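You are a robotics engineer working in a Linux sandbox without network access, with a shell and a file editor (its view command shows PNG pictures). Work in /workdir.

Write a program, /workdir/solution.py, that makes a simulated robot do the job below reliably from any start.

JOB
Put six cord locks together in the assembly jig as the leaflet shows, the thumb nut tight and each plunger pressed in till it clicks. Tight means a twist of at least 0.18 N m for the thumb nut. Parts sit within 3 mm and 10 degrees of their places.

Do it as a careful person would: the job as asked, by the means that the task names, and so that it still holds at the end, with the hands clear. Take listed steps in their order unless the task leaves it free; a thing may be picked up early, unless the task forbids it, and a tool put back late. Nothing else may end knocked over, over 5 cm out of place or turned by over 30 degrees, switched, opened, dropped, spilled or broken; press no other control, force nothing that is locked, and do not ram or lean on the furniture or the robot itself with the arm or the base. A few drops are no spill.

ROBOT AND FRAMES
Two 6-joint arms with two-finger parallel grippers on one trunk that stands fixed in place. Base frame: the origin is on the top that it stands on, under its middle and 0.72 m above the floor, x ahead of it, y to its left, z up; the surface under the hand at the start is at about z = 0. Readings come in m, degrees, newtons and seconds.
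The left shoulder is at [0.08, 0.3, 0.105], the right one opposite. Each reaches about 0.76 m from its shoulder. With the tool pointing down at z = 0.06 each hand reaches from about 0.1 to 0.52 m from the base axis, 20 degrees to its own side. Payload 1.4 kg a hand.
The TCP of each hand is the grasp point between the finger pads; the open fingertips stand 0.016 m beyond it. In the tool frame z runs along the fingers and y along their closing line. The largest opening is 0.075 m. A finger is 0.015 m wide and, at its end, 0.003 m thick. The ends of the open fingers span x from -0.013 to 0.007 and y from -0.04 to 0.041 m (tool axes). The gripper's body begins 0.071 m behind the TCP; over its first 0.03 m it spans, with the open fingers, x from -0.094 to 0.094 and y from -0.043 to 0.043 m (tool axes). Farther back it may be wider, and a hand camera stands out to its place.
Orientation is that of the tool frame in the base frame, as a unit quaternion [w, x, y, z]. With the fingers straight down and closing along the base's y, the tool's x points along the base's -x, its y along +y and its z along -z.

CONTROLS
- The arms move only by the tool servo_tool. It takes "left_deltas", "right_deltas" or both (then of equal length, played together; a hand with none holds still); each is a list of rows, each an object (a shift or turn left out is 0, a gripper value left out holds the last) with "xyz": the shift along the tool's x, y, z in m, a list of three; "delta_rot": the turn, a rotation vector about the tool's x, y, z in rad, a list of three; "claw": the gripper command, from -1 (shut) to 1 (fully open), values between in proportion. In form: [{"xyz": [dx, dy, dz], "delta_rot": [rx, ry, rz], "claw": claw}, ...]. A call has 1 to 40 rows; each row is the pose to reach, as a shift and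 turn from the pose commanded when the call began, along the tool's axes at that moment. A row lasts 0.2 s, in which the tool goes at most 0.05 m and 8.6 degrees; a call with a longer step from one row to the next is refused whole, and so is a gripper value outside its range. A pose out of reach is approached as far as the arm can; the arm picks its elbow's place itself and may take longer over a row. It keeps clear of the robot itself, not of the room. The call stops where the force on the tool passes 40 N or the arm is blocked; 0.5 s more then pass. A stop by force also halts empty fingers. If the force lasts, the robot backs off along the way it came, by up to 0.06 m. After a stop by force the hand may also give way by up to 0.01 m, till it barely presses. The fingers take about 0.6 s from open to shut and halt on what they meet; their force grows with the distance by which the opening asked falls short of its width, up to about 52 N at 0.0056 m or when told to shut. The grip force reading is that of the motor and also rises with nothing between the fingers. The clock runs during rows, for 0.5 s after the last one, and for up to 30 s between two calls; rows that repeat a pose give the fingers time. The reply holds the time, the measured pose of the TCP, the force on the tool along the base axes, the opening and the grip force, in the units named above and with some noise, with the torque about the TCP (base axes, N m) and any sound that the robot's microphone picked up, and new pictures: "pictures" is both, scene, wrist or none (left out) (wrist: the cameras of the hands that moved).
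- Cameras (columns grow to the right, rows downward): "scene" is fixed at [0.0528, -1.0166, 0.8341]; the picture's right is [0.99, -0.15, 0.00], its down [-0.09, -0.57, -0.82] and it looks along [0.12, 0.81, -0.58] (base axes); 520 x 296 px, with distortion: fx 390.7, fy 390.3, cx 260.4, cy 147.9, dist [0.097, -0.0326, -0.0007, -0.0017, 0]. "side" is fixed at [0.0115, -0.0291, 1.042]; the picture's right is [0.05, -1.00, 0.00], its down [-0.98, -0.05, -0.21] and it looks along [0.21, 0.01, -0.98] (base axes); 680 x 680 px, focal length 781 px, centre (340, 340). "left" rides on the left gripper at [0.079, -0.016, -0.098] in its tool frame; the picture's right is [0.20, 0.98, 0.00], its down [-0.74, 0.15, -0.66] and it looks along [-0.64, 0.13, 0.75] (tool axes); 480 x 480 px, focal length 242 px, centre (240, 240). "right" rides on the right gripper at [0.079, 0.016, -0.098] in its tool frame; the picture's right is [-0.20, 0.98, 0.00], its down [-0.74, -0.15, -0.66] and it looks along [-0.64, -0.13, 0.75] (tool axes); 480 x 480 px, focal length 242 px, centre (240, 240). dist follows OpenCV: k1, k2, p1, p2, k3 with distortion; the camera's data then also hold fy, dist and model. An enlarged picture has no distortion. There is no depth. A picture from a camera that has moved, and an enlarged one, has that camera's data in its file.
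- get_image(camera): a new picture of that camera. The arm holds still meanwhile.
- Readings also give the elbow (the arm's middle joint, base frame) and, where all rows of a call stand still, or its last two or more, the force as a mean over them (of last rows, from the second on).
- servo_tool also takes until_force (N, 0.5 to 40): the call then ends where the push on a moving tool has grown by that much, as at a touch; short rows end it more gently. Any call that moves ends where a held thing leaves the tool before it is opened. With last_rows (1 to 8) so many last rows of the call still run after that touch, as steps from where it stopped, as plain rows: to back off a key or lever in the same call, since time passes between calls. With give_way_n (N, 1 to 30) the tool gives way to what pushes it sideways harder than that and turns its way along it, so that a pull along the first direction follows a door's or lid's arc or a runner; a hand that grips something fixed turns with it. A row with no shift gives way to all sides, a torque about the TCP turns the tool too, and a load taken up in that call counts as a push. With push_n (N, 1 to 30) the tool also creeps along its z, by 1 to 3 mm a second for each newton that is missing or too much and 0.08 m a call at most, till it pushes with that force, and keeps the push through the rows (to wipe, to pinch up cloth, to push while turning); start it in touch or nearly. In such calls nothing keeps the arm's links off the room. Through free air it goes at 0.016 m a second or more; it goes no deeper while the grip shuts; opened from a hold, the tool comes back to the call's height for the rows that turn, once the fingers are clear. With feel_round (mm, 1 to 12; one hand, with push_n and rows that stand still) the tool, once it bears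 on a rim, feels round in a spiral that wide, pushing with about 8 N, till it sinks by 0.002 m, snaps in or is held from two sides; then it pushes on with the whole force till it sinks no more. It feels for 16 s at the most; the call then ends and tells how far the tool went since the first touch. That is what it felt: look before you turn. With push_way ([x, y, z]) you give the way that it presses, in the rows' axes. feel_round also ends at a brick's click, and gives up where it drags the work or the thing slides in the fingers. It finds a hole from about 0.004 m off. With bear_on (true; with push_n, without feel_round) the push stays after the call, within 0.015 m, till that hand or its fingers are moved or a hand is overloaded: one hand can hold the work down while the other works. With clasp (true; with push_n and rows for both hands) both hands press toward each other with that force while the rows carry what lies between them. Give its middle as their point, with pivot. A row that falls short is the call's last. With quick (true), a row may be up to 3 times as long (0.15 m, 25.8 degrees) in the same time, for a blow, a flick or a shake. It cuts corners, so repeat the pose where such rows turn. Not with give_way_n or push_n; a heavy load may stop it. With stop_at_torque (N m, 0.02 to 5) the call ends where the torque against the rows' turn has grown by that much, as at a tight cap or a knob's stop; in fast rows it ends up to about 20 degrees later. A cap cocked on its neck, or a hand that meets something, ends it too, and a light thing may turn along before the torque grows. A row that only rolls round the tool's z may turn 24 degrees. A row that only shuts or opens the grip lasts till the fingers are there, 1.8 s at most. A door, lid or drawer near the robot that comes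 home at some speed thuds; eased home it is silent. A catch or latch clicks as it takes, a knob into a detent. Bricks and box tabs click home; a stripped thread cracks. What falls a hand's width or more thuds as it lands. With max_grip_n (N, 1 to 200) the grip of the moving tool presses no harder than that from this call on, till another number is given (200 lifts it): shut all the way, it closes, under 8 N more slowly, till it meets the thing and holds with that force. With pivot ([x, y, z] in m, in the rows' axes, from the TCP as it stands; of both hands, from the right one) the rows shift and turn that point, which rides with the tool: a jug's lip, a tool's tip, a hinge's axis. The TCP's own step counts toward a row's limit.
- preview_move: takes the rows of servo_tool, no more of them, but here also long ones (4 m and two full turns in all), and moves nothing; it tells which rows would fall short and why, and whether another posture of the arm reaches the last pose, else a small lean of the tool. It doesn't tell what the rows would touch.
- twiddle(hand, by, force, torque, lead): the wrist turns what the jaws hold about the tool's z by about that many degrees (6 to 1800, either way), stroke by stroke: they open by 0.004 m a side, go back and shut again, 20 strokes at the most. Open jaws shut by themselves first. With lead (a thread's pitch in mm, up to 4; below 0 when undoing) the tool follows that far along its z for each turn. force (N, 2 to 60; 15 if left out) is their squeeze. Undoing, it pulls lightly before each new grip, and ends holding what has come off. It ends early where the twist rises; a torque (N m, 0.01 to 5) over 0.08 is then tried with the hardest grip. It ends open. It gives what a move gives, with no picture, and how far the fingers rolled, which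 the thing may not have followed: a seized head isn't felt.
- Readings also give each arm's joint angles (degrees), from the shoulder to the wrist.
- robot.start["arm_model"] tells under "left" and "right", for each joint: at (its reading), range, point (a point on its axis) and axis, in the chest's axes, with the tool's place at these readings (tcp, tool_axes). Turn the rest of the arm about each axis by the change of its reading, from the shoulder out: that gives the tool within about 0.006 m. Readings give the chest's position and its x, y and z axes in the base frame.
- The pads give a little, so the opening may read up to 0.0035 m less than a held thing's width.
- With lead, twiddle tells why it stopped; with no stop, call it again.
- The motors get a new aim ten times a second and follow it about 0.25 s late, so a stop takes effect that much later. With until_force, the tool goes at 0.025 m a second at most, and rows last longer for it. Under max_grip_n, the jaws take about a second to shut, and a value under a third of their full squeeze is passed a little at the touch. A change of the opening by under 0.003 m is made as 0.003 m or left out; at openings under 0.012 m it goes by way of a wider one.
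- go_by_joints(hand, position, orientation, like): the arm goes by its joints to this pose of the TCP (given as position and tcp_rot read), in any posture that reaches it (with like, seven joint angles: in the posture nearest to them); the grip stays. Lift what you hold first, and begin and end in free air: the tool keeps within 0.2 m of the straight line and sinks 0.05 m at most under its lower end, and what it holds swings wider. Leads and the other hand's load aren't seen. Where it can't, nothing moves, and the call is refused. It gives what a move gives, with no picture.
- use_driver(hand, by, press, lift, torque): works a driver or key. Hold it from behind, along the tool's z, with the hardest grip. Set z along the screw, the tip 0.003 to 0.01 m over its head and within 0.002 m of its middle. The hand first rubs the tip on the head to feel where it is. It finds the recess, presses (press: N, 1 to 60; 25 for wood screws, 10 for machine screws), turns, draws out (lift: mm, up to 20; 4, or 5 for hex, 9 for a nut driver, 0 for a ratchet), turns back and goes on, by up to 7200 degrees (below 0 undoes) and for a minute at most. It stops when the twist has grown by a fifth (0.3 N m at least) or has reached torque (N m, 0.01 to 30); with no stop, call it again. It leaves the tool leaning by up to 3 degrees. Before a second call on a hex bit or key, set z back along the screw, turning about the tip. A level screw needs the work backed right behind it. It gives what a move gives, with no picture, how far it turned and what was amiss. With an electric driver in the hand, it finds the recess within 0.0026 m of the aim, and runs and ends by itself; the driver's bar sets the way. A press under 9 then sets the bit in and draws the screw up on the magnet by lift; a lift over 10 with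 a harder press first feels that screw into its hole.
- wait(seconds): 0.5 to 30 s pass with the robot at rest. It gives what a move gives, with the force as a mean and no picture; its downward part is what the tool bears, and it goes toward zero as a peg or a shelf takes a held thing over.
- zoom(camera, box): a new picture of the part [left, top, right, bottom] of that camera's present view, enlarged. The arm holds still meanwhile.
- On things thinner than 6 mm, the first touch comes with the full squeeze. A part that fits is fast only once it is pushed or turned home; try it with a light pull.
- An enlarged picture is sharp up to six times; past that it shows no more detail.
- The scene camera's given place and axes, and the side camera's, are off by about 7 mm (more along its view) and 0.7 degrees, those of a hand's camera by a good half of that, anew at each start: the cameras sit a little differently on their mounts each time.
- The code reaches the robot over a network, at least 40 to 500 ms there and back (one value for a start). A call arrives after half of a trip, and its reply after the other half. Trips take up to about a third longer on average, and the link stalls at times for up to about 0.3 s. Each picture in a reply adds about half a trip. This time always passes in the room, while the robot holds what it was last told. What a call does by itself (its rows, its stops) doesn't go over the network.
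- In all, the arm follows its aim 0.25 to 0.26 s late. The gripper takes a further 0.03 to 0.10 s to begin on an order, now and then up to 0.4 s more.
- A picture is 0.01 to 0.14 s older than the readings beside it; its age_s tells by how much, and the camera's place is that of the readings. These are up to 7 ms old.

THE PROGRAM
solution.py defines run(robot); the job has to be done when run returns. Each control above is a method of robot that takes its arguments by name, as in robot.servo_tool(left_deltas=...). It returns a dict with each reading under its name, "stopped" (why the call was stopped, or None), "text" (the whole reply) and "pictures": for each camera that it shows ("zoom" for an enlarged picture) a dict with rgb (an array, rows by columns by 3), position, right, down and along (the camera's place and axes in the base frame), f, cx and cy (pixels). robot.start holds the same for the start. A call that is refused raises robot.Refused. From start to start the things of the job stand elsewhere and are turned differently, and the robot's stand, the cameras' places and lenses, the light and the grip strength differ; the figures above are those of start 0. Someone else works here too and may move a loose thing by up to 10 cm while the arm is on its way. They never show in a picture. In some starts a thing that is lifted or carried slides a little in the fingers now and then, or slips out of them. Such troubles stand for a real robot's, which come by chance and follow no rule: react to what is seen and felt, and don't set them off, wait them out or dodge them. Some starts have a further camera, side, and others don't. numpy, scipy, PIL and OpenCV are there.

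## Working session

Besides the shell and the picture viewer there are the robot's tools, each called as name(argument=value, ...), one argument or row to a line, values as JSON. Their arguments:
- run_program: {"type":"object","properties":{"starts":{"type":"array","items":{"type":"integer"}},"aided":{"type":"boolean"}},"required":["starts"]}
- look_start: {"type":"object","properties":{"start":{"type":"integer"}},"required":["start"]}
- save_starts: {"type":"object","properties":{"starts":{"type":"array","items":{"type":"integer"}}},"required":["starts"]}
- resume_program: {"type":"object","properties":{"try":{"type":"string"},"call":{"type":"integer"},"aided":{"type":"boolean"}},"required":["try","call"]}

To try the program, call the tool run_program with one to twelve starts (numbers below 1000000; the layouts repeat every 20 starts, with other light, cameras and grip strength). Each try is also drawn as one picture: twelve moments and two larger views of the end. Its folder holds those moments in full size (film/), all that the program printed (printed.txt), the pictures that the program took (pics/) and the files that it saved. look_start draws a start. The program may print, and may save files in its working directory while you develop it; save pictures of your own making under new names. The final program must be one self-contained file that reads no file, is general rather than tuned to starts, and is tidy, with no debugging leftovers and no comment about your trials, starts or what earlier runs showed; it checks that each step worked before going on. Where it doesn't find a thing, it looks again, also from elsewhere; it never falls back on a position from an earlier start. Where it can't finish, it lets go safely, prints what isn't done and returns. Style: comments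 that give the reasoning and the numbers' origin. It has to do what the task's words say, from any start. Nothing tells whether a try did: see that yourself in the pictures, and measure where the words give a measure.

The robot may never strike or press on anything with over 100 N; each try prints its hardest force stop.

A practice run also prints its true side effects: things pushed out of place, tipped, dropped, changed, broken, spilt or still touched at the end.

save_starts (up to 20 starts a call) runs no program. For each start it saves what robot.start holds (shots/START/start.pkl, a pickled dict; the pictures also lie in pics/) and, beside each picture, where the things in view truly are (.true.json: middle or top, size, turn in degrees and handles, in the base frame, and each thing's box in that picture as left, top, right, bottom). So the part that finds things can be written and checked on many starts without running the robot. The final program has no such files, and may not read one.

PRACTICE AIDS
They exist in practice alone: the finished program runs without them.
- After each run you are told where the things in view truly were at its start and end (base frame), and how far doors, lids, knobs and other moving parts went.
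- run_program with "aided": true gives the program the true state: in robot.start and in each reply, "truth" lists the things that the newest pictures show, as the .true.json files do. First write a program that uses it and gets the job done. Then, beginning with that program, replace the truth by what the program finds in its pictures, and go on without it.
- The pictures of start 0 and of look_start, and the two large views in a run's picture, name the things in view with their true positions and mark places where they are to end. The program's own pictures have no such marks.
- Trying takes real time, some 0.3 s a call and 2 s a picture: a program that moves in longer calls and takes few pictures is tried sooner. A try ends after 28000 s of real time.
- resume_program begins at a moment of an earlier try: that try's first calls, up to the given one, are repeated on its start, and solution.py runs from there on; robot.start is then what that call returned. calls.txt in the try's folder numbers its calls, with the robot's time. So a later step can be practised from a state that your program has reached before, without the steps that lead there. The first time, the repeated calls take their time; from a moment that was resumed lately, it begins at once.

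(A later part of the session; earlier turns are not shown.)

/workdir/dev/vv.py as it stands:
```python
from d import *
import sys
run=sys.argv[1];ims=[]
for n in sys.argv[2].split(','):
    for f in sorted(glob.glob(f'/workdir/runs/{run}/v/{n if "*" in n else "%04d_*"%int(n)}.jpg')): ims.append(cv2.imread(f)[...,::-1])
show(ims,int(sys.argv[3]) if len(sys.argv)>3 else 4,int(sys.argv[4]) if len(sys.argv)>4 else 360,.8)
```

```bash
cd /workdir/dev && python3 vv.py 053_start225005 '430,433,437,442,491,496,504,508,516,528,534,545' 4 360; cat ../src/g_shapes.py ../src/j_plan.py
```

```text
# ---------------------------------------------------------------------------------------------
# The parts' shapes, measured in enlarged pictures, and how they are laid over a picture
# ---------------------------------------------------------------------------------------------

def loop(half_x, half_y, corner, z, count=40):
    """A rectangle with round corners, anticlockwise and evenly spaced."""
    angles = (np.arange(80) + .5) * 4.5 * DEG
    rays = np.c_[np.cos(angles), np.sin(angles)]
    ring = np.sign(rays) * [half_x - corner, half_y - corner] + corner * rays
    way = np.cumsum(length(ring - np.roll(ring, 1, 0)))
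    stops = np.arange(count) * way[-1] / count
    return np.c_[tuple(np.interp(stops, way, c, period=way[-1]) for c in ring.T) + ([z] * count,)]


def circle(radius, z, count=40):
    return loop(radius, radius, radius, z, count)


def turned_part(*profile):
    return np.vstack([circle(radius, z, 48) for radius, z in profile])


def sphere(radius, first, last):
    """Between two latitudes."""
    return turned_part(*[(radius * np.cos(a), radius * np.sin(a)) for a in np.linspace(first, last, 19)])


def cross_holes(radius, half_y, z):
    """The two mouths of a cord hole along y."""
    return [carry(shift([0, 0, z]) @ turn(X, way * 90 * DEG), circle(radius, half_y, 24))
            for way in (1, -1)]


class Shape:
    def __init__(self, name, hulls, mouths):
        self.name = name
        self.hulls = hulls          # convex pieces, as points
        self.mouths = mouths        # rims of dark holes, anticlockwise from outside
        self.points = np.vstack(hulls)
        self.middle = (self.points.min(0) + self.points.max(0)) / 2

    def outlines(self, view, place):
        """Each piece's silhouette: the corners on the part and in the picture."""
        result = []
        for points in self.hulls:
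            pixels = view.pixels(carry(place, points)).astype(np.float32)
            corners = cv2.convexHull(pixels, returnPoints=False)[:, 0]
            result.append((points[corners], pixels[corners]))
        return result

    def open_mouths(self, view, place, least=.3):
        eye = carry(inverse(place), origin(view.camera))[0]
        return [rim for rim in self.mouths
                if unit(np.cross(rim[0] - rim.mean(0), rim[1] - rim[0])) @ unit(eye - rim[0]) > least]

    def edges(self, view, place):
        """Points on the part that show as edges, their normals, and which are on its outline."""
        outlines, points, normals = self.outlines(view, place), [], []
        for corners, pixels in outlines:
            way = np.cumsum(length(pixels - np.roll(pixels, 1, 0)))
            stops = np.arange(0, way[-1], max(way[-1] / 100, 3))
            local = np.c_[tuple(np.interp(stops, way, c, period=way[-1]) for c in corners.T)]
            seen = view.pixels(carry(place, local))
            along = unit(np.roll(seen, -1, 0) - np.roll(seen, 1, 0))
            bare = [all(other is pixels or cv2.pointPolygonTest(other, tuple(p), True) < -2
                        for _, other in outlines) for p in seen]
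            points.append(local[bare])
            normals.append(np.c_[along[:, 1], -along[:, 0]][bare])
        outer = sum(map(len, points))
        for rim in self.open_mouths(view, place):
            world = carry(place, rim)
            points.append(rim)
            normals.append(view.normals(world, np.roll(world, -1, 0) - np.roll(world, 1, 0)))
        return np.vstack(points), np.vstack(normals), np.arange(sum(map(len, points))) < outer


class Plate(Shape):
    def edges(self, view, place):
        """Only the rims of its top that hide their own wall are clean edges."""
        rims = [self.points[self.points[:, 2] == 0]] + [mouth[::-1] for mouth in self.mouths]
        tangents = np.vstack([np.roll(rim, -1, 0) - np.roll(rim, 1, 0) for rim in rims])
        points = np.vstack(rims)
        world = carry(place, points)
        normals = view.normals(world, tangents @ place[:3, :3].T)
        clean = ((view.pixels(world - 3 * place[:3, 2]) - view.pixels(world)) * normals).sum(1) < .1
        return points[clean], normals[clean], np.ones(clean.sum(), bool)


def ball_shape():
    """From the ball's middle: a 22 mm sphere with a flat foot, two flats and the socket's collar."""
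    body = sphere(11, -1.14, .87)
    body[:, 1] = np.clip(body[:, 1], -9, 9)
    return Shape('ball', [body, turned_part((7.2, 8.3), (7.2, 9.9), (6.7, COLLAR))],
                 [loop(*SOCKET, 2, COLLAR)] + cross_holes(3.1, 9, 1))


COLLAR = 10.4       # the socket's mouth above the ball's middle
SOCKET = 5.25, 4.15     # half its length and width
STEM, HEAD, PLUNGER_LENGTH = 13.5, 16.7, 21.2   # along a plunger: to its head, the head's middle, its top
POCKETS = np.array([-105, -73, -41, 41, 73, 105])   # along the jig and the bar, from the stud
TRAY_POCKETS = np.arange(-90, 91, 36)
FOOT_DROP = 10      # the ball's foot below its middle
SEAT = 19           # a seated ball's middle above the bench
BAR_HEIGHT = 11
POST_TOP, BAR_TOP, PIN_TIP, STUD_TIP = 27, 30, 35.2, 43.6   # above the bench
PINS = np.array([-128, 128])

BALL = ball_shape()
GLOBE = Shape('ball, roughly', [sphere(10.4, -1.5, 1.5)], [])
PLUNGER = Shape('plunger',      # from the end of its stem
                [np.vstack([loop(4.97, 3.88, 1.9, z, 60) for z in (0, STEM)]),
                 turned_part((6.35, STEM), (6.35, 19.6), (4.9, 20.5), (1, PLUNGER_LENGTH))], [])
SPRING = Shape('spring', [turned_part((3.5, -5), (3.5, 5))], [])
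NUT = Shape('thumb nut',        # from the face of its hub
            [turned_part((8, 0), (8, 6)), turned_part((13, 6), (13, 15.3), (12.3, 16))],
            [circle(3.3, 16)])
BAR = Plate('keeper bar',       # from the middle of its top
            [np.vstack([loop(18, 138, .1, z, 312) for z in (0, -BAR_HEIGHT)])],
            [circle(8.5, 0, 24) + y * Y for y in POCKETS] + [circle(3.3, 0, 12) + y * Y for y in (0, *PINS)])
# The leaflet's order, and where along the jig the parts of each kind go.
PLACES = {BALL: POCKETS, BAR: [0], NUT: [0], SPRING: POCKETS, PLUNGER: POCKETS}
# ---------------------------------------------------------------------------------------------
# Planning: ways, viewpoints, grasps
# ---------------------------------------------------------------------------------------------

NO_LOAD = np.zeros((0, 4))


def arm_room(scene, solids, arm, joints, gap, load=NO_LOAD):
    """The room that the whole arm and its load have in each posture; -99 where it is out of reach."""
    room = np.full(len(joints), -99.)
    possible = joint_room(joints) > 2 * DEG
    if possible.any():
        joints = joints[possible]
        hand = np.vstack([fingers(gap), palm(), camera_stalk(arm.side), load])
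        balls = np.concatenate([moved(arm.tool_at(joints), hand), arm_balls(arm, joints)[2]], -2)
        room[possible] = np.minimum(scene.room(balls, solids), 2 * body_room(arm, joints) - 10)
    return room


def plan_way(scene, solids, arm, goal, gap, load=NO_LOAD):
    """The lowest clear way to a posture: up by the shoulder, across, and down again.
    What is carried low doesn't bounce far if it slips."""
    if joint_room(goal) <= 2 * DEG:
        raise Trouble(f"the {arm.hand} arm can't get there")
    start, ways = np.clip(arm.joints, LOWEST + 2.1 * DEG, HIGHEST - 2.1 * DEG), []
    at_ends = arm_room(scene, solids, arm, np.array([start, goal]), gap, load).min()
    drawn_in = np.r_[(start[0] + goal[0]) / 2, PARKED[1:5], (start[5] + goal[5]) / 2]
    for detour, lift in itertools.product(([], [drawn_in], [PARKED * arm.mirror]), (0, 3, 6, 10, 15, 22)):
        rise = np.eye(6)[1] * -lift * DEG
        stops = [start] + ([start + rise] + detour + [goal + rise] if lift else detour) + [goal]
        way = np.vstack([joint_steps(a, b) for a, b in zip(stops, stops[1:])])
        fine = np.linspace(way[:-1], way[1:], 4, endpoint=False).reshape(-1, 6)
        rooms = arm_room(scene, solids, arm, fine, gap, load)
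        if rooms.min() < np.clip(at_ends - 1, 4, 10):
            ways.append((rooms, way))
        elif arm.allows(way):
            return way
    for rooms, way in sorted(ways, key=lambda entry: np.exp(-entry[0] / 2).sum()):     # the least tight
        if rooms.min() > min(at_ends - 3, 2) and arm.allows(way):
            return way
    arm.refused, arm.bumps = [], []     # they may be what hems it in
    raise Trouble(f'the {arm.hand} arm has no clear way')


def sight_cost(scene, cameras, point, side):
    """How poor a view of a point is: far, with things between, or not from the side that is asked
    for (a direction; None for any steep one)."""
    rays = origin(cameras) - point
    slant = np.arccos(unit(rays) @ (Z if side is None else side)) / DEG
    cost = length(rays) / 30 + (np.maximum(slant - 15, 0) / 5 if side is None else slant / 3)
    return cost + 8 * ramp(scene.sight_room(point, cameras), 6, -2)


def plan_look(scene, arms, point, side):
    """The arm and posture for a close and open view of a point."""
    yaw, lean, pitch, ahead, below = grid(np.arange(0, 360, 20) * DEG, np.array([0, 15, 30]) * DEG,
                                          [0, -25 * DEG], [45, 0], [62, 85, 112])
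    choices = []
    for arm in arms:
        outward = unit(np.cross(point - origin(arm.foot), Z))
        tools = (shift(point) @ turn(outward, lean) @ turn(Z, yaw) @ turn(Y, pitch) @ TOOL_DOWN
                 @ shift(-np.c_[ahead, 0 * ahead, below]))
        joints = arm.joints_for(tools)
        cost = sight_cost(scene, tools @ arm.mount(), point, side) + abs(joints - arm.joints).max(1)
        choices += [(c, arm, j) for c, j in zip(cost, joints) if joint_room(j) > 3 * DEG]
    solids = scene.solids()
    for _, arm, joints in sorted(choices, key=lambda choice: choice[0]):
        if arm_room(scene, solids, arm, joints[None], WIDEST)[0] >= 10:
            return arm, joints
    raise Trouble('no hand gets a view there')


HOVER = 22          # a hand comes straight down, and leaves straight up, by this much
LEAST_SPARE = 5     # open fingers stand at least this much wider than the part
REGRASP = 6         # what setting a part down on the way costs, in the units of hand_cost


class Grips:
    """Every way to pinch a part: the tool's pose in the part's frame, the width, how poor it is."""

    def __init__(self, shape, rests, *pinches):
        self.rests = rests      # how it may be set down on the way, upright first
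        tools, costs = [], []
        for frames, pitches, offsets, depth, cost in pinches:
            # The fingers close along a frame's y and reach past its origin by the depth.
            index, pitch, flip, offset = grid(range(len(frames)), pitches, [0, np.pi], offsets)
            tools.append(np.array(frames)[index] @ turn(Y, pitch * DEG) @ turn(Z, flip) @ TOOL_DOWN
                         @ shift(np.outer(-offset, X) + (depth - TIP) * Z))
            costs.append(cost + abs(offset - offsets[0]) / 6)
        self.tools, self.costs = np.vstack(tools), np.concatenate(costs)
        self.widths = np.ptp(self.tools[:, :3, 1] @ shape.points.T, axis=1).round()


def spun(height, *spins):
    return [flat(0, 0, spin * DEG, height) for spin in spins]


ALL_ROUND, ALL_SPINS = range(0, 360, 3), range(0, 180, 15)
UPRIGHT, END_TO_END = np.eye(4), turn(X, 90 * DEG)
GRIPS = {
    BALL: Grips(BALL, [UPRIGHT, *turn(X, [90 * DEG, -90 * DEG])],
                (spun(0, 0), range(-24, 25, 3), [0, -3, 3], 0, 0),      # by its flats
                (spun(0, 0), ALL_ROUND, [0, -3, 3], 3, 0),
                (spun(0, 45, 68, 90, 112, 135), ALL_ROUND, [0, -3, 3], 3.5, 2),
                ([END_TO_END], range(0, 360, 15), [0], 4, 2)),
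    PLUNGER: Grips(PLUNGER, [UPRIGHT, *turn(Y, [84 * DEG, -84 * DEG]), *turn(X, [79 * DEG, -79 * DEG])],
                   (spun(HEAD, 0, 90), ALL_ROUND, [0, -3.5, 3.5], 3, 0),    # by its head
                   (spun(HEAD, 30, 60, 120, 150), [0], [0], 3, 2),
                   ([shift(10.6 * Z) @ END_TO_END], range(0, 360, 15), [0], 3, 4)),
    SPRING: Grips(SPRING, [UPRIGHT, *turn(Y, [90 * DEG, -90 * DEG])],
                  (spun(3.2, *ALL_SPINS), range(-30, 31, 6), [2, -2], 1.8, 0),
                  (spun(3, 0) + spun(0, 0), ALL_ROUND, [0, -4.5, 4.5], 1.6, 1),
                  ([END_TO_END], range(0, 360, 15), [0], 2, 4)),
    NUT: Grips(NUT, [UPRIGHT, *turn(Y, [90 * DEG, -90 * DEG])],
               (spun(11, *ALL_SPINS), range(-24, 25, 6), [0], 4, 0),
               (spun(11, 0, 90), ALL_ROUND, [0], 4, 1)),
    BAR: Grips(BAR, [UPRIGHT], *[([flat(0, y, 90 * DEG, -4)], range(-24, 25, 6), [0], 3.5, abs(y) / 8)
                                 for y in range(-45, 46, 15)])}


def rough_grips(part, luck):
    """Pinches from above, leaning any way, that will do to get a part out of an awkward place."""
    level = pose(part.place[:3, :3].T, part.shape.middle) @ np.array(spun(0, *ALL_SPINS))
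    grips = Grips(part.shape, [pose(part.place[:3, :3])],
                  *[(level @ turn(X, lean * DEG), range(-30, 31, 15), [0, -4, 4], depth,
                     abs(lean) / 8 + 3 - depth)
                    for lean in np.arange(-24, 25, 8) + luck.uniform(-4, 4) for depth in (3, 1.5, 0)])
    grips.costs += (grips.widths - grips.widths.min()) / 2      # the fingers turn a part to its narrow side
    return grips


# One pick and one release. 'last' tells that the release is the part's place in the jig.
Move = namedtuple('Move', 'cost arm grip width release last')


def headroom(tools):
    """How far the hand could sink before the fingertips are 1.2 mm, or its body 5 mm, off the bench."""
    balls = np.vstack([fingers(20), palm(), camera_stalk(1), camera_stalk(-1)])
    return (tools[:, 2, :3] @ balls[:, :3].T - 7 / 6 * balls[:, 3]).min(1) + tools[:, 2, 3] - 1


def hand_cost(scene, solids, arm, tools, widths):
    """How awkward it is to pick or release in these poses; infinite where it can't be done."""
    costs = np.full(len(tools), np.inf)
    down = np.flatnonzero(tools[:, 2, 2] < -.5)
    down = down[headroom(tools[down]) > -.5]
    for width in np.unique(widths[down]):
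        some = down[widths[down] == width]
        joints = arm.joints_for(tools[some])
        slack = np.minimum(joint_room(joints), joint_room(arm.joints_for(shift(HOVER * Z) @ tools[some])))
        some, joints, slack = (values[slack > 3 * DEG] for values in (some, joints, slack))
        room = np.minimum(arm_room(scene, solids, arm, joints, width + LEAST_SPARE),
                          scene.room(moved(tools[some], fingers(width)), solids) + 1)
        costs[some] = np.where(room > .5, 12 / np.maximum(room, .5) + (10 * DEG / slack) ** 2, np.inf)
    return costs


def gentle_releases(shape, rest, grips):
    """How to set a part down at the origin with each grip: its pose when let go, and the cost.
    Where the hand would meet the bench, the part is left leaning a little, or a little above it."""
    leans = np.array([0, -5, 5, -10, 10, -15, 15])
    places, costs = [], []
    for lean in leans:
        turns = pose((rest @ grips @ turn(Y, lean * DEG) @ inverse(grips))[:, :3, :3])
        place = laid_down(shape, turns, np.zeros(3), .3)
        drop = np.maximum(.5 - headroom(place @ grips), 0)
        places.append(shift(np.outer(drop, Z)) @ place)
        costs.append((lean / 5) ** 2 + (drop / 1.5) ** 2 + 100 * abs((rest @ grips)[:, 2, 1]) ** 2)
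    best = np.argmin(costs, 0), np.arange(len(grips))
    return np.array(places)[best], np.array(costs)[best]


class Transfer:
    """Plans how one part gets to its place, if need be by way of free spots on the bench."""

    def __init__(self, scene, arms, part, goals, luck):
        self.scene, self.arms, self.part, self.luck = scene, arms, part, luck
        self.solids, self.grips, scene.daring = scene.solids([part]), GRIPS[part.shape], 0
        self.spots = scene.free_spots(self.solids, [origin(arm.foot) for arm in arms])
        self.endings = {arm: self.best_endings(arm, goals) for arm in arms}

    def cost(self, arm, places, chosen):
        tools = places @ self.grips.tools[chosen]
        costs = hand_cost(self.scene, self.solids, arm, tools, self.grips.widths[chosen])
        # After failures the choice is shaken up, so that the same thing isn't tried for ever.
        return costs + 1 + tools[:, 2, 2] + self.part.failures * self.luck.random(len(costs))

    def pick_cost(self, arm, place, chosen):
        """For picking up, it also counts whether the hand's camera sees the part, and from above."""
        costs = self.cost(arm, place, chosen) + self.grips.costs[chosen]
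        if (possible := np.isfinite(costs)).any():
            cameras = place @ self.grips.tools[chosen][possible] @ arm.mount()
            middle = carry(place, self.part.shape.middle)[0]
            costs[possible] += (8 * ramp(self.scene.sight_room(middle, cameras), 4, -1)
                                + 6 * ramp(unit(origin(cameras) - middle)[:, 2], .55, .25))
        return costs

    def best_endings(self, arm, goals):
        """For each grip, the best of the goals (pairs of pose and cost) and what it costs."""
        shape, slant = self.part.shape, 180 - tilt_of(self.grips.tools) / DEG
        costs = np.full((len(goals), len(slant)), np.inf)
        for row, (goal, cost) in zip(costs, goals):
            # Closing across the jig, the camera looks along it and sees both its long rims.
            askew = abs(self.grips.tools[:, :3, 1] @ goal[:3, :3].T @ self.scene.jig[:3, 1])
            chosen = np.flatnonzero((slant < (1 if shape is NUT else 25))
                                    & (askew < (.3 if shape in (NUT, SPRING) else 2)))
            row[chosen] = cost + self.cost(arm, goal, chosen) + (slant / 6 + 3 * askew)[chosen]
        return np.array([goal for goal, _ in goals])[costs.argmin(0)], costs.min(0)

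    def direct_moves(self, place):
        grips = self.grips
        for arm, (goals, endings) in self.endings.items():
            chosen = np.flatnonzero(np.isfinite(endings))
            costs = self.pick_cost(arm, place, chosen) + endings[chosen]
            if np.isfinite(costs).any():
                k = chosen[costs.argmin()]
                yield Move(costs.min(), arm, grips.tools[k], grips.widths[k], goals[k], True)

    def staging_moves(self, place, rests):
        """Moves that set the part down elsewhere, each with the pose it will come to rest in."""
        grips, shape = self.grips, self.part.shape
        spot, yaw = grid(range(len(self.spots)), np.arange(0, 360, 30) * DEG)
        stages = flat(*self.spots[spot, :2].T, yaw)
        for arm in self.arms:
            picks = self.pick_cost(arm, place, slice(None))
            chosen = np.flatnonzero(np.isfinite(picks))
            for rest in rests if len(chosen) else ():
                releases, costs = gentle_releases(shape, rest, grips.tools[chosen])
                costs += picks[chosen]
                for k in [k for k in np.argsort(costs)[:4] if costs[k] < 30]:
                    totals = (costs[k] + self.cost(arm, stages @ releases[k], np.full(len(stages), chosen[k]))
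                              + length(origin(stages) - origin(place)) / 400)
                    for n in np.flatnonzero(np.isfinite(totals)):
                        yield (Move(totals[n] + REGRASP, arm, grips.tools[chosen[k]], grips.widths[chosen[k]],
                                    stages[n] @ releases[k], False),
                               stages[n] @ laid_down(shape, rest[None], np.zeros(3), 0)[0])

    def first_moves(self, place, stops):
        """Moves that begin a way with so many stops, each with the cost of the whole way."""
        if stops == 0:
            return list(self.direct_moves(place))
        options = self.staging_moves(place, self.grips.rests[:1] if stops == 1 else self.grips.rests)
        moves, tried = [], []
        for move, resting in sorted(options, key=lambda option: option[0].cost):
            if not any(np.allclose(resting, other, atol=.6) for other in tried):
                tried.append(resting)
                if onward := [later.cost for later in self.first_moves(resting, stops - 1)]:
                    moves.append(move._replace(cost=move.cost + min(onward)))
            if len(moves) == 4 or len(tried) == 40 // stops:
                break
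        return moves

    def rough_moves(self):
        """If nothing else helps, the margins shrink: the soft wrist lets the fingers brush past what
        is beside the part, and the palm is 20 mm narrower than its balls, so it fits between the stands."""
        for daring in (0, 6, 12, 18):
            self.scene.daring, self.grips = daring, rough_grips(self.part, self.luck)
            if moves := [move for move, _ in self.staging_moves(self.part.place, self.grips.rests)]:
                return moves
            self.solids[:, 3:6] = np.maximum(self.solids[:, 3:6] - .8, 0)
        return []

    def lies_free(self):
        middle = self.part.middle
        return beside(self.solids, middle).min() > 25 and self.scene.off_tall_things(middle) > 55

    def plan(self):
        moves = []
        for stops in range(3):
            moves += self.first_moves(self.part.place, stops)
            if any(move.cost < 16 * (stops + 1) for move in moves):
                break
        if not moves or self.part.failures > 2 and not self.lies_free() and self.luck.random() < .4:
            moves = self.rough_moves() or moves
        if not moves:
            raise Trouble(f'no hand can get at the {self.part.shape.name}')
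        return min(moves, key=lambda move: move.cost)
```

View /workdir/v/a.png

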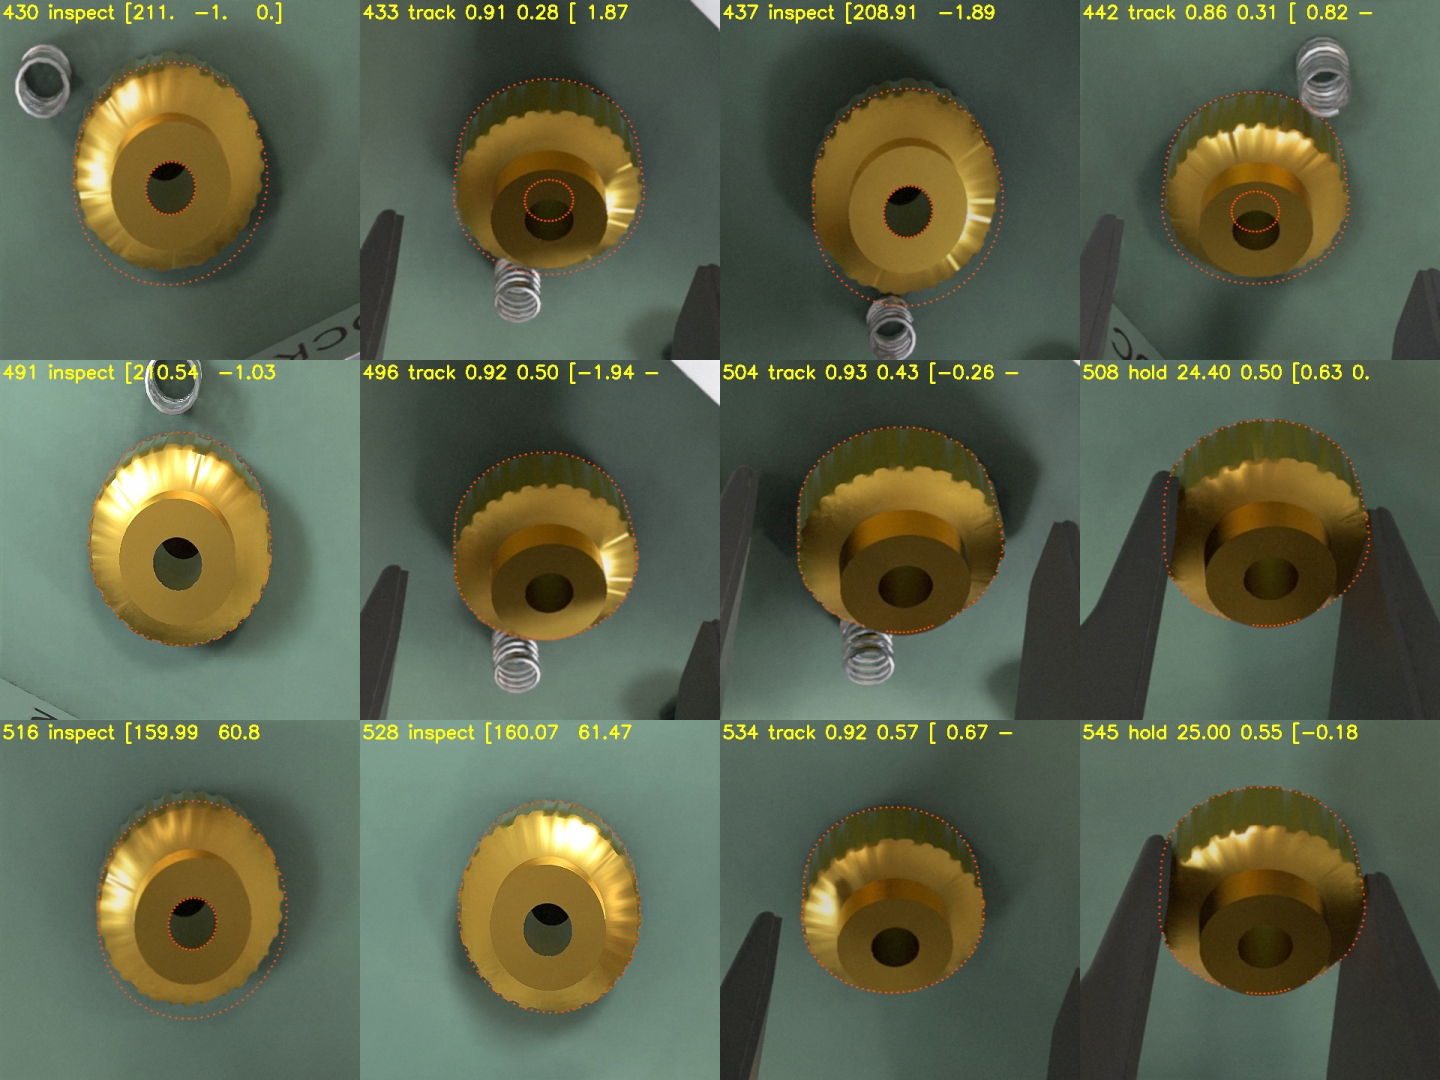

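```bash
cd /workdir && cat dev/t18.py | head -30; cat dev/t62.py; cat dev/rig.py; cat exp/full.py; ls exp; ls runs/053_start225005 | head -30
```

```text
from d import *
def ck(run,n=None):
    fs=sorted(glob.glob(f'/workdir/runs/{run}*/ck/*.pkl'),key=lambda f:int(f.split('/')[-1][:-4]))
    f=[f for f in fs if n is None or int(f.split('/')[-1][:-4])<=n][-1]
    B=pickle.load(open(f,'rb'))
    for p in B.scene.parts: p.shape={s.name:s for s in GRIPS}[p.shape.name]
    pad(B.scene);B.scene.daring=0;B.surveys=1
    return B
from t43 import *
lib.note=lambda *a,**k:None
run=sys.argv[1]
B,S,views=scene_of(f'/workdir/runs/{run}/s.pkl')
x,y=np.meshgrid(np.arange(-100,700,dtype='f'),np.arange(-560,560,dtype='f'));P=np.dstack([x,y,0*x])
im=np.dstack([top_view(views,[v.rgb[...,k] for v in views],P) for k in range(3)]).clip(0,255).astype(np.uint8)
u=least_unlike_mat(views,P+4*Z);im[u>.95]//=3
m=(S.off_tall_things(P)<0).astype(np.uint8);cv2.drawContours(im,cv2.findContours(m,1,1)[0],-1,(255,0,255),1)
luck=np.random.default_rng(0)
class T2(Transfer):
    def __init__(s,scene,arms,part): s.scene,s.arms,s.part,s.luck=scene,arms,part,luck;s.solids,s.grips,scene.daring=scene.solids([part]),GRIPS[part.shape],0
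t=time.time()
for px in list(range(-50,60,20))+list(range(490,620,15)):
  for py in range(-440,520,25):
    p=np.array([px,py,0.])
    if S.off_tall_things(p)<7 or length(p)<62: continue
    R=flat(0,0,luck.uniform(0,6))@turn(Y,90*DEG)
    part=Part(SPRING,laid_down(SPRING,R[None],p,S.floor(p))[0]);T=T2(S,B.arms,part);c=(255,0,0)
    for k,d in enumerate((None,0,12)):
        if d is not None: S.daring,T.grips=d,rough_grips(part,luck)
        if any(np.isfinite(T.pick_cost(a,part.place,slice(None))).any() for a in B.arms): c=[(0,255,0),(255,255,0),(255,140,0)][k];break
    cv2.circle(im,(px+100,py+560),4,c,-1)
print(time.time()-t)
cv2.imwrite('/workdir/v/a.png',im[...,::-1])
"""dev harness: counts calls, keeps truth, checkpoints."""
import pickle,os,time,numpy as np
np.set_printoptions(precision=2,suppress=True,linewidth=190)
T0=time.time();CAP=[4000]
class Spy:
    def __init__(s,robot,n=0): s.r=robot;s.n=n;s.truth={};s.start=robot.start;s.Refused=robot.Refused;s.last=[];SPY[0]=s
    def __reduce__(s): return (str,('',))
    def __getattr__(s,k):
        def f(**kw):
            if time.time()-T0>CAP[0]: raise SystemError('time cap')
            s.n+=1;r=getattr(s.r,k)(**kw)
            open('replies.txt','a').write('%d %s %s || %s\n'%(s.n,k,{a:(len(b),b[-1]) if 'deltas' in a else b for a,b in kw.items()},r.get('text','').replace('\n',' | ')))
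            if r.get('truth'): s.last=r['truth']
            return r
        return f
    def near(s,name,p):
        c=[t for t in s.last if name in t['name']]
        if not c: return None
        t=min(c,key=lambda t:np.linalg.norm(np.array(t['centre'])*1000-p));return (np.array(t['centre'])*1000).round(1),t.get('yaw'),t.get('tilt')
def save(B):
    os.makedirs('ck',exist_ok=True);V=B.calibration.views;B.calibration.views=[];R=[a.reply for a in B.arms]
    for a in B.arms: a.reply=None
    pickle.dump(B,open('ck/%d.pkl'%B.robot.n,'wb'));B.calibration.views=V
    for a,r in zip(B.arms,R): a.reply=r
def load(robot,run,n):
    B=pickle.load(open(f'/workdir/runs/{run}/ck/{n}.pkl','rb'));B.robot=Spy(robot,n)
    for a in B.arms: a.robot=B.robot;a.refused=getattr(a,'refused',[])
    r=robot.start if 'left_position' in robot.start else B.robot.wait(seconds=.5)
    for a in B.arms:
        old=a.read;a.note(r)
        if abs(old-a.read).max()>1: print('DIVERGED',a.hand,(old-a.read)[:3,3]);a.aim=a.read
    import lib
    for p in B.scene.parts:
        p.shape={s.name:s for s in lib.GRIPS}[p.shape.name]
        if 'place' in p.__dict__: p.place=p.__dict__.pop('place')
    J=lib.Job.__new__(lib.Job);lib.Bench.__init__,I=(lambda s,r:None),lib.Bench.__init__;luck=B.luck;lib.Job.__init__(B,None);B.luck=luck;lib.Bench.__init__=I
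    B.scene.daring=0;B.surveys=1
    import cv2
    for a in B.arms:
        if not hasattr(a,'mat'): a.mat=lib.mat_tints(cv2.imread(f'/workdir/runs/{run}/pics/000_{a.hand}.png')[...,::-1])
    return B
SPY=[None];NT=[];NI=[0]
def note(*a,view=None,views=None):
    import cv2,lib
    n=SPY[0].n if SPY[0] else 0
    if a[0]=='TROUBLE':
        NT.append(1)
        if len(NT)>14: CAP[0]=0
    if a[0]=='inspect':
        NI[0]=0 if a[-1] else NI[0]+1
        if NI[0]>90: CAP[0]=0
    if a[0]=='SURVEY':
        R=[x.reply for x in a[1].arms]
        for x in a[1].arms: x.reply=None
        pickle.dump(a[1:],open('s.pkl','wb'))
        for x,r in zip(a[1].arms,R): x.reply=r
        return
    if a[0]=='CHECKPOINT': save(a[1]);a=('ck','%.0f'%time.process_time())
    s=' '.join('%.2f'%x if isinstance(x,(float,np.floating)) else str(x) for x in a)
    open('log.txt','a').write(f'{n} {s}\n')
    for k,(v,S,T) in enumerate([view] if view else [(v,*views[1:]) for v in views[0]] if views else []):
        a=(a[0].rstrip('01234')+str(k),) if views else a
        os.makedirs('v',exist_ok=True);im=v.rgb.copy()
        if S is not None:
            for p in v.pixels(lib.carry(T,S.edges(v,T)[0])): cv2.circle(im,tuple((np.clip(p,-99,999)*16).astype(int)),12,(255,60,0),-1,16,4)
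        cv2.putText(im,f'{n} {s[:24]}',(3,24),0,.8,(255,255,0),2);cv2.imwrite('v/%04d_%s.jpg'%(n,a[0]),im[...,::-1])
        arm,v.arm=v.arm,None;pickle.dump((v,S and S.name,T),open('v/%04d_%s.pkl'%(n,a[0]),'wb'));v.arm=arm
from rig import *
import resource,traceback
def run(robot):
    t0=time.time();lib.print=lambda s:None if s.startswith('Having') else print(s[:300])
    if ARGS:
        B=load(robot,ARGS[0],int(ARGS[1]));lib.Job,J=(lambda r:B),lib.Job;do=B.do
        def do2(): lib.Job=J;del B.do;do()
        B.do=do2
    try: lib.run(B.robot if ARGS else Spy(robot))
    except Exception as e: print('ABORT',repr(e));open('log.txt','a').write(traceback.format_exc())
    print('troubles %d real %.0f cpu %.0f'%(len(NT),time.time()-t0,time.process_time()))
e1.py
e2.py
e3.py
full.py
insp.py
lean.py
p1.py
p2.py
prev.py
surv.py
calls.txt
ck
film
film.png
log.txt
pics
printed.txt
replies.txt
s.pkl
solution.py
v
```

```bash
cd /workdir && W=170 ./lg 053_start214521 905 1400 'lag\|press\|line' | grep -v ' None' | head -120; cat src/i_scene.py
```

```text
908 hold 11.70 0.97 [-0.02 0.44 -0.01] [1.2 1.63 0.86]
915 at [1.47 -0.23 -1.05] 1.00
920 head 23.50 0.81
935 head 22.25 0.76
935 move plunger [299.92 -200.16 5.83] 26.89 right False [0. 0.98 0.19]
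940 track 0.80 0.68 [-0.98 -1.15 -0.04]
942 track 0.79 0.71 [0.01 -0.01 0. ]
945 track 0.69 0.54 [0.14 0.49 0.02]
945 down [-0.36 0.01 -0.23]
953 inspect [298.63 -203.23 22.97] 0.00 ('plunger', ([300.94, -202.63, 5.83]), (79.0), np.float64(0.77))
953 TROUBLE a part has slipped out of the right hand
953 move plunger [300.94 -202.63 5.83] 28.56 right False [0. 0.98 0.19]
957 track 0.79 0.69 [1.36 -0.59 0.01]
959 track 0.80 0.72 [-0.1 0.16 0. ]
962 track 0.71 0.57 [0.37 -0.47 -0.01]
962 down [-0.6 -0.09 0.32]
970 inspect [302.18 -207.91 33.91] 0.00 ('plunger', ([307.58, -210.47, 5.83]), (79.0), np.float64(0.93))
970 TROUBLE the fingers don't have the plunger
970 move plunger [423.55 -142.78 6.05] 31.83 right False [-0.99 -0. 0.1 ]
976 track 0.72 0.86 [-2.43 -0.19 -0.48]
978 track 0.68 0.82 [-0.33 0.23 -0.06]
985 track 0.76 0.40 [-0.26 -0.02 -0.07]
985 down [0.37 0.34 -0.17]
991 hold 11.70 1.00 [0.04 0.17 0.03] [1.1 0.62 -0.58]
1005 inspect [210.19 -139.87 11.6 ] 0.00 ('plunger', ([208.47, -139.01, 10.6 ]), (0.0), np.float64(0.89))
1005 move plunger [208.47 -139.01 10.6 ] 2.43 right True [0. 0. 1.]
1008 track 0.78 0.95 [0.75 0.47 -0.02]
1010 track 0.80 0.95 [-0.02 -0.27 -0.01]
1016 track 0.80 0.94 [-0.4 0.47 0.05]
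1016 down [0.07 -0.47 -0.31]
1020 hold 11.70 0.99 [0.27 -0.02 0.02] [0.13 -0.68 -2.16]
1027 at [-0.02 -0.56 -0.45] 1.60
1032 head 22.50 0.51
1047 head 22.00 0.54
1047 move plunger [134.4 -138.57 6.05] 18.84 right False [-0.99 0. 0.1 ]
1055 track 0.72 0.85 [1.64 -1.34 -0.02]
1061 inspect [136.04 -139.92 6.03] 0.00 ('plunger', ([136.97, -137.88, 6.05]), (83.0), np.float64(0.75))
1061 TROUBLE the right arm can't get there
1061 move plunger [136.97 -137.88 6.05] 29.45 left False [-0.99 0. 0.1 ]
1068 track 0.77 0.88 [-3.54 -0.65 0.37]
1070 track 0.78 0.90 [-0.2 -0.33 0.03]
1073 track 0.78 0.86 [1.06 0.51 -0.14]
1075 track 0.80 0.86 [1.42 0.48 -0.19]
1077 track 0.77 0.85 [-0.34 -0.32 0.05]
1077 down [0.06 0.18 -0.98]
1083 hold 11.70 0.97 [-1.33 0.41 0.17] [6.76 -2.25 1.5 ]
1091 inspect [120.32 -120.4 6.25] 0.00 ('plunger', ([119.36, -120.94, 6.05]), (83.0), np.float64(0.82))
1091 move plunger [119.36 -120.94 6.05] 19.09 right False [-0.99 -0. 0.1 ]
1097 track 0.89 0.75 [-1.49 0.17 -0.01]
1099 track 0.88 0.69 [-0.19 0.09 -0. ]
1102 track 0.83 0.67 [-0.03 -0.21 0. ]
1102 down [-0.2 -0.11 0.56]
1108 hold 11.70 0.87 [-1.05 -0.5 1.11] [1.16 -6.65 1.13]
1123 inspect [119.97 139.9 11.34] 0.00 ('plunger', ([120.51, 136.7 , 10.6 ]), (0.0), np.float64(0.9))
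1123 move plunger [120.51 136.7 10.6 ] 3.25 left True [-0. 0. 1.]
1126 track 0.63 0.95 [0.27 0.04 0. ]
1128 track 0.64 0.95 [0.92 0.46 -0.02]
1130 track 0.63 0.95 [-0.28 0.03 -0.01]
1134 track 0.76 0.94 [-0.42 -0.27 0.01]
1134 down [0.44 -0.2 0.29]
1138 hold 11.70 0.97 [-0.47 0.13 -0.03] [-0.04 -0.07 2.77]
1145 at [-0.33 -0.78 -1.17] 2.40
1150 head 22.50 0.66
1165 head 22.50 0.71
1165 move plunger [431.36 -209.24 6.05] 27.53 right False [-0.99 -0. 0.1 ]
1169 track 0.87 0.60 [-1.2 -0.15 -0.01]
1176 track 0.84 0.63 [0.31 -0.8 -0.01]
1176 down [-0.48 1.1 0.07]
1181 hold 11.70 0.78 [0.43 -0.65 -0.11] [4.81 0.21 2.06]
1189 inspect [389.75 -140. 11.46] 0.00 ('plunger', ([377.13, -146.28, 5.83]), (79.0), np.float64(0.81))
1189 move plunger [377.13 -146.28 5.83] 26.38 right False [-0. 0.98 0.19]
1193 track 0.75 0.36 [-2.18 -2.49 -0.45]
1195 track 0.74 0.93 [0.86 0.48 0.19]
1197 track 0.75 0.33 [-1.01 0.46 -0.2 ]
1199 track 0.74 0.92 [0.52 0.49 0.12]
1203 track 0.84 0.55 [-1.28 -2.78 -0.43]
1205 track 0.80 0.52 [0.24 -0.32 0.06]
1205 down [0.39 -0.2 0.9 ]
1211 hold 12.10 0.80 [-1.37 -0.44 -1.19] [-1.59 3.29 -10.48]
1225 inspect [210.94 -140.5 12.85] 0.00 ('plunger', ([208.49, -139.99, 10.6 ]), (0.0), np.float64(0.92))
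1225 move plunger [208.49 -139.99 10.6 ] 2.89 right True [0. -0. 1.]
1228 track 0.85 0.94 [0.2 -0.29 -0.01]
1230 track 0.85 0.93 [-0.03 -0.05 -0. ]
1233 track 0.85 0.96 [-0.08 0.3 0.01]
1233 down [-0.01 -0.79 0.22]
1237 hold 11.70 0.97 [-0.29 -0.1 -0.02] [-0.35 -0.27 -1.07]
1254 at [-0.17 -0.86 -0.07] 1.00
1259 head 22.00 0.64
1275 head 21.25 0.61
1330 TROUBLE no hand can get at the plunger
# ---------------------------------------------------------------------------------------------
# What stands where, and how much room an arm has
# ---------------------------------------------------------------------------------------------

MAST = np.vstack([beads([0, 0, 0], [0, 0, 40], 54), beads([0, 0, 100], [0, 0, 600], 24)])
SURELY_CLEAR = 18       # of the robot itself, in the scale of body_room
TUBE_HEIGHT = 74        # the sample tubes are 66 mm high, and nothing else near them is higher
LEAFLET_LEAN = .44      # mm back for each mm up; the stands lean a little more than that


def solid(place, half_x, half_y, corner, top):
    """An upright block with round corners, as one row of numbers."""
    return np.r_[origin(place)[:2], yaw_of(place), half_x, half_y, corner, top]


def beside(solids, points):
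    """The level distance from each point to each block; negative inside."""
    return level_distance(np.atleast_2d(solids).T, points[..., :1], points[..., 1:2])


def level_distance(blocks, x, y):
    middle_x, middle_y, yaw, half_x, half_y, corner, _ = blocks
    dx, dy = x - middle_x, y - middle_y
    u = abs(dx * np.cos(yaw) + dy * np.sin(yaw)) - half_x + corner
    v = abs(dy * np.cos(yaw) - dx * np.sin(yaw)) - half_y + corner
    return np.hypot(np.maximum(u, 0), np.maximum(v, 0)) + np.minimum(np.maximum(u, v), 0) - corner


def solid_around(points):
    (x, y), size, angle = cv2.minAreaRect(points[:, :2].astype(np.float32))
    half = np.array(size) / 2
    blocks = [solid(flat(x, y, angle * DEG), *half, share * half.min(), points[:, 2].max())
              for share in (1, .5, 0)]
    return next(block for block in blocks if beside(block, points).max() < .8)


def distance_field(occupied):
    """For each cell of 2 mm, how far it is outside the occupied cells (negative inside)."""
    out, within = (cv2.distanceTransform(m.astype(np.uint8), cv2.DIST_L2, 5) for m in (~occupied, occupied))
    return np.clip(2 * (out - within), -99, 99)


class Part:
    def __init__(self, shape, place):
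        self.shape, self.place = shape, place
        self.station = None     # where along the jig it sits as the leaflet wants it
        self.fast = False       # tight, or clicked in
        self.failures = 0

    @property
    def fitted(self):
        return self.station is not None

    @property
    def place(self):
        return self._place

    @place.setter
    def place(self, place):
        self._place, self.middle = place, carry(place, self.shape.middle)[0]
        self.solids = [solid_around(carry(place, hull)) for hull in self.shape.hulls]


class Scene:
    def __init__(self, fixtures):
        self.fixtures, self.parts = fixtures, []
        self.tubes = self.walls = self.side_wall = None
        self.daring = 0     # how much of the margin to the stands is given up for the present move

    @property
    def jig(self):
        return self.fixtures['jig']

    def solids(self, without=()):
        """The jig with its tabs, posts, pins and stud, the trays, the arms' plates, the parts."""
        rows = [solid(self.fixtures[name], width / 2, long / 2, 0, top)
                for name, (width, long, top) in FIXTURES.items()]
        on_jig = [(0, 10, 10, 10, POST_TOP), (0, 3, 3, 3, STUD_TIP)]
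        for end in (-1, 1):
            on_jig += [(128 * end, 6.5, 6.5, 6.5, POST_TOP), (128 * end, 3, 3, 3, PIN_TIP),
                       (150 * end, 12, 10, 0, 5), (150 * end, 5, 5, 5, 8)]
            rows.append(solid(flat(60, 300 * end, 0), 35, 101, 0, 5))
        rows += [solid(self.jig @ shift(y * Y), *rest) for y, *rest in on_jig]
        return np.array(rows + [s for part in self.parts if part not in without for s in part.solids])

    def floor(self, point):
        """The height of what a loose part would rest on there. None fits within 2 mm of a wall."""
        solids = self.solids([part for part in self.parts if part.shape is not BAR])
        top = solids[beside(solids, point) < 2, 6].max(initial=0)
        for name, places, depth in (('jig', POCKETS, SEAT - FOOT_DROP), ('ball tray', TRAY_POCKETS, 5)):
            pockets = carry(self.fixtures[name], np.outer(places, Y))
            if top < POST_TOP and length(pockets[:, :2] - point[:2]).min() < 9:
                return depth
        return top

    def credible(self, view, shape, place):
        """Whether this can be a loose part: it is none of those in the jig, nor a dark socket."""
        middle, eye = carry(place, shape.middle)[0], origin(view.camera)
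        ends = carry(place, [0 * Z, PLUNGER_LENGTH * Z])
        behind = ends + (ends - eye) * (ends[:, 2:] - BAR_TOP) / (eye[2] - ends[:, 2:])
        return not any(part.shape is shape and length((part.middle - middle)[:2]) < 6
                       or part.shape is BALL and shape is PLUNGER
                       and length((behind - part.middle)[:, :2]).max() < 9
                       for part in self.parts if part.fitted)

    def off_walls(self, shape, place):
        """A pose that reaches into a fixture's side is a little wrong: this moves it out."""
        middle, points = carry(place, shape.middle), carry(place, shape.points)
        for block in self.solids([part for part in self.parts if part.shape is not BAR]):
            depth = -beside(block, points[points[:, 2] < block[6] - 1]).min(initial=0)
            if 0 < depth < 3 and beside(block, middle) > 0:
                way = beside(block, middle + np.eye(3)) - beside(block, middle - np.eye(3))
                place = shift(depth * unit(way[:, 0])) @ place
        return place

    def map_tall_things(self, views):
        """What hides the mat from every view, at the bench and 50 mm above it, is that high."""
        points = map_points(2, 0)
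        unknown = (beside(self.solids(), points).min(-1) > 2) & (points[..., 0] > 60)
        feet, heads = ((unknown & (least_unlike_mat(views, points + z * Z) > .1)).astype(np.uint8)
                       for z in (2, 50))
        # Wide patches that run off the far side of the map are the leaflets' stands.
        wide = cv2.morphologyEx(feet, cv2.MORPH_OPEN, np.ones((17, 17)))
        _, labels = cv2.connectedComponents(wide)
        walls = np.isin(labels, labels[:, -1][labels[:, -1] > 0])
        self.walls = distance_field(np.logical_or.accumulate(walls, axis=1))
        heads &= cv2.dilate(feet & (self.walls > 4), disc(8)) & (self.walls > 4)
        tall = cv2.morphologyEx(heads, cv2.MORPH_OPEN, disc(6)) | wide & (self.walls > 4)
        # Green and clear things stand among them too, so the gaps between them count as taken.
        self.tubes = distance_field(cv2.morphologyEx(tall, cv2.MORPH_CLOSE, disc(30)) > 0)
        # On the left the mat ends at a wall, which may run 3 degrees askew.
        x, y = np.meshgrid(np.arange(100, 451, 50.), np.arange(400, 900, 2.))
        beyond = (least_unlike_mat(views, np.dstack([x, y, 0 * x])) > .1).astype(np.uint8)
        self.side_wall = np.percentile(y[cv2.erode(beyond, np.ones((21, 1))).argmax(0), 0], 75) - 20 - 10

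    def off_tall_things(self, points):
        cells = (points[..., :2] - MAP_CORNER) / 2
        mapped = sample(np.minimum(self.tubes, self.walls), cells, cv2.BORDER_REPLICATE)
        return np.minimum(mapped, self.side_wall - points[..., 1])

    def free_spots(self, solids, feet):
        """A dozen well separated places with the most bare bench around them, in easy reach."""
        points = map_points(10, 0).reshape(-1, 3)
        out = np.min([length(points - foot) for foot in feet], 0)
        points = points[(out > 170) & (out < 420) & (points[:, 0] > 110) & (abs(points[:, 1]) < 420)]
        free = np.min([beside(solids, points).min(1), self.off_tall_things(points) - 30,
                       length(points) - 100], 0)
        spots = []
        while len(spots) < 12 and free.max() > 18:
            spots.append(points[free.argmax()])
            free[length(points - spots[-1]) < 85] = 0
        return np.array(spots)

    def room(self, balls, solids):
        """How far each set of balls stays off everything. Heights are surer than level places,
        and touching a top does no harm, so a gap above something counts threefold."""
        x, y, z, radius = balls.reshape(-1, 4).T.astype(np.float32, order='C')
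        low = z - radius

        def off(field, x):
            cells = (np.stack([x, y], -1) - MAP_CORNER) / 2
            return sample(field, cells, cv2.BORDER_REPLICATE) - radius - 4

        tubes = np.maximum(off(self.tubes, x), low - TUBE_HEIGHT)
        stands = off(self.walls, x - LEAFLET_LEAN * z) + np.minimum(self.daring, np.maximum(.6 * radius, self.daring / 3))
        gaps = np.min([tubes, stands, self.side_wall - y - radius, 6 * (low - radius / 6)], 0)
        near = np.flatnonzero(low < solids[:, 6].max() + 5)
        blocks = solids.astype(np.float32)[:, :, None]
        span = np.hypot(blocks[:, 3], blocks[:, 4]) + 15 + radius[near]
        block, ball = np.nonzero((low[near] < blocks[:, 6] + 5) & (abs(x[near] - blocks[:, 0]) < span)
                                 & (abs(y[near] - blocks[:, 1]) < span))
        blocks, ball = blocks[block, :, 0].T, near[ball]
        level, above = level_distance(blocks, x[ball], y[ball]), z[ball] - blocks[6]
        gap = np.hypot(np.maximum(level, 0), np.maximum(above, 0)) + np.minimum(np.maximum(level, above), 0)
        np.minimum.at(gaps, ball, np.maximum(gap - radius[ball], 3 * (above - radius[ball])))
        return np.minimum(gaps.reshape(balls.shape[:-1]).min(-1), 15)

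    def sight_room(self, point, cameras):
        """How far each camera's line of sight to a point stays off what stands around it."""
        line = point + unit(origin(cameras) - point)[..., None, :] * np.r_[0:40:3, 40:100:8][:, None]
        solids = self.solids()
        return self.room(np.concatenate([line, np.ones(line.shape[:-1] + (1,))], -1),
                         solids[beside(solids, point) > 0])


def least_unlike_mat(views, points):
    """For each point, the least that any view there differs from the mat, by its colour or by being
    far darker than a shadow; 1 if unseen."""
    least = np.ones(points.shape[:-1], np.float32)
    for view in views:
        near = length(points - origin(view.camera)) < 420
        red, blue, light = view.tints()
        darkness = ramp(cv2.morphologyEx(light, cv2.MORPH_CLOSE, np.ones((41, 41))) - light, .5, 4)
        likeness = np.maximum(1 - np.hypot(red, blue) - darkness, .1) * view.open_part(3)
        least[near] = np.minimum(least[near], 1 - sample(likeness, view.pixels(points[near])))
    return least


def arm_balls(arm, joints):
    """The palm, the camera's stalk, the wrist with the forearm, and the upper arm with its foot."""
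    links = [arm.foot @ link for link in link_poses(joints)]
    tool = links[5] @ TOOL_AT_ZERO
    return (moved(tool, np.vstack([palm(), [-20, 0, -20, 30]])), moved(tool, camera_stalk(arm.side)),
            np.concatenate([moved(links[3], WRIST), moved(links[2], FOREARM)], -2),
            np.concatenate([moved(links[0], UPPER_ARM[:2]), moved(links[1], UPPER_ARM[2:])], -2))


def body_room(arm, joints):
    """Room to the robot itself. preview_move shows that the robot keeps its palm up to 50 mm off
    its upper arm and 20 mm off the mast; the gaps are scaled so that 10 is mostly enough."""
    hand, camera, forearm, upper_arm = arm_balls(arm, joints)
    other = np.vstack(arm_balls(arm, PARKED * arm.mirror)) * [1, -1, 1, 1]
    moving = np.concatenate([hand[..., ::2, :], camera[..., -1:, :], forearm], -2)
    room = np.min([(separation(hand, upper_arm) - 10) / 4, separation(camera, upper_arm) + 3,
                   separation(moving, MAST) / 2.5, separation(moving, other[::2]) - 25], 0)
    for refused in arm.refused:
        room[(room <= SURELY_CLEAR) & (abs(joints - refused).max(-1) < 12 * DEG)] = 0
    for bump in arm.bumps:
        room[abs(joints - bump)[..., :3].max(-1) < 4 * DEG] = 0
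    return room
```

```bash
cd /workdir && W=170 ./lg 053_start214521 1275 1600 'lag\|press\|line' | head -40;  cd dev; python3 vv.py 053_start214521 '945,953,962,970,1332,1333,1334' 4 360; cat t43.py
```

```text
1275 head 21.25 0.61
1330 TROUBLE no hand can get at the plunger
1404 held [0. 0. 0.] clock: 2444.6
from t18 import *
def scene_of(f):
    B,C,tips=cal(f);C.fit();views=C.views
    S=Scene(C.fixtures);S.parts.append(Part(BAR,find_bar(views)));S.map_tall_things(views);B.scene=S
    return B,S,views
if __name__=='__main__':
  lib.note=lambda *a,**k:None
  out=[]
  for run in sys.argv[1:]:
    B,S,views=scene_of(f'/workdir/runs/{run}/s.pkl')
    P=map_points(1,0)
    im=np.dstack([top_view(views,[v.rgb[...,k] for v in views],P) for k in range(3)]).clip(0,255).astype(np.uint8)
    u=least_unlike_mat(views,P+4*Z)
    im2=cv2.cvtColor((u*1500).clip(0,255).astype(np.uint8),8)
    for I in im,im2:
      for F,c in ((S.walls,(255,0,0)),(S.tubes,(0,0,255))):
        m=cv2.resize((F<0).astype(np.uint8),None,fx=2,fy=2,interpolation=0)
        cv2.drawContours(I,cv2.findContours(m,1,1)[0],-1,c,1)
      cv2.line(I,(0,int(S.side_wall+560)),(660,int(S.side_wall+560)),(255,0,255))
    for l in open(f'/workdir/runs/{run}/log.txt'):
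        if ' inspect ' in l and l[0].isdigit():
            x,y=map(float,l.split('[')[1].split()[:2]);cv2.circle(im2,(int(x+70),int(y+560)),9,(255,160,0) if l.strip().endswith('None') else (0,255,0),1)
    out+=[im,im2] if len(sys.argv)==2 else [im2]
  cv2.imwrite('/workdir/v/a.png',np.hstack(out)[...,::-1])
```

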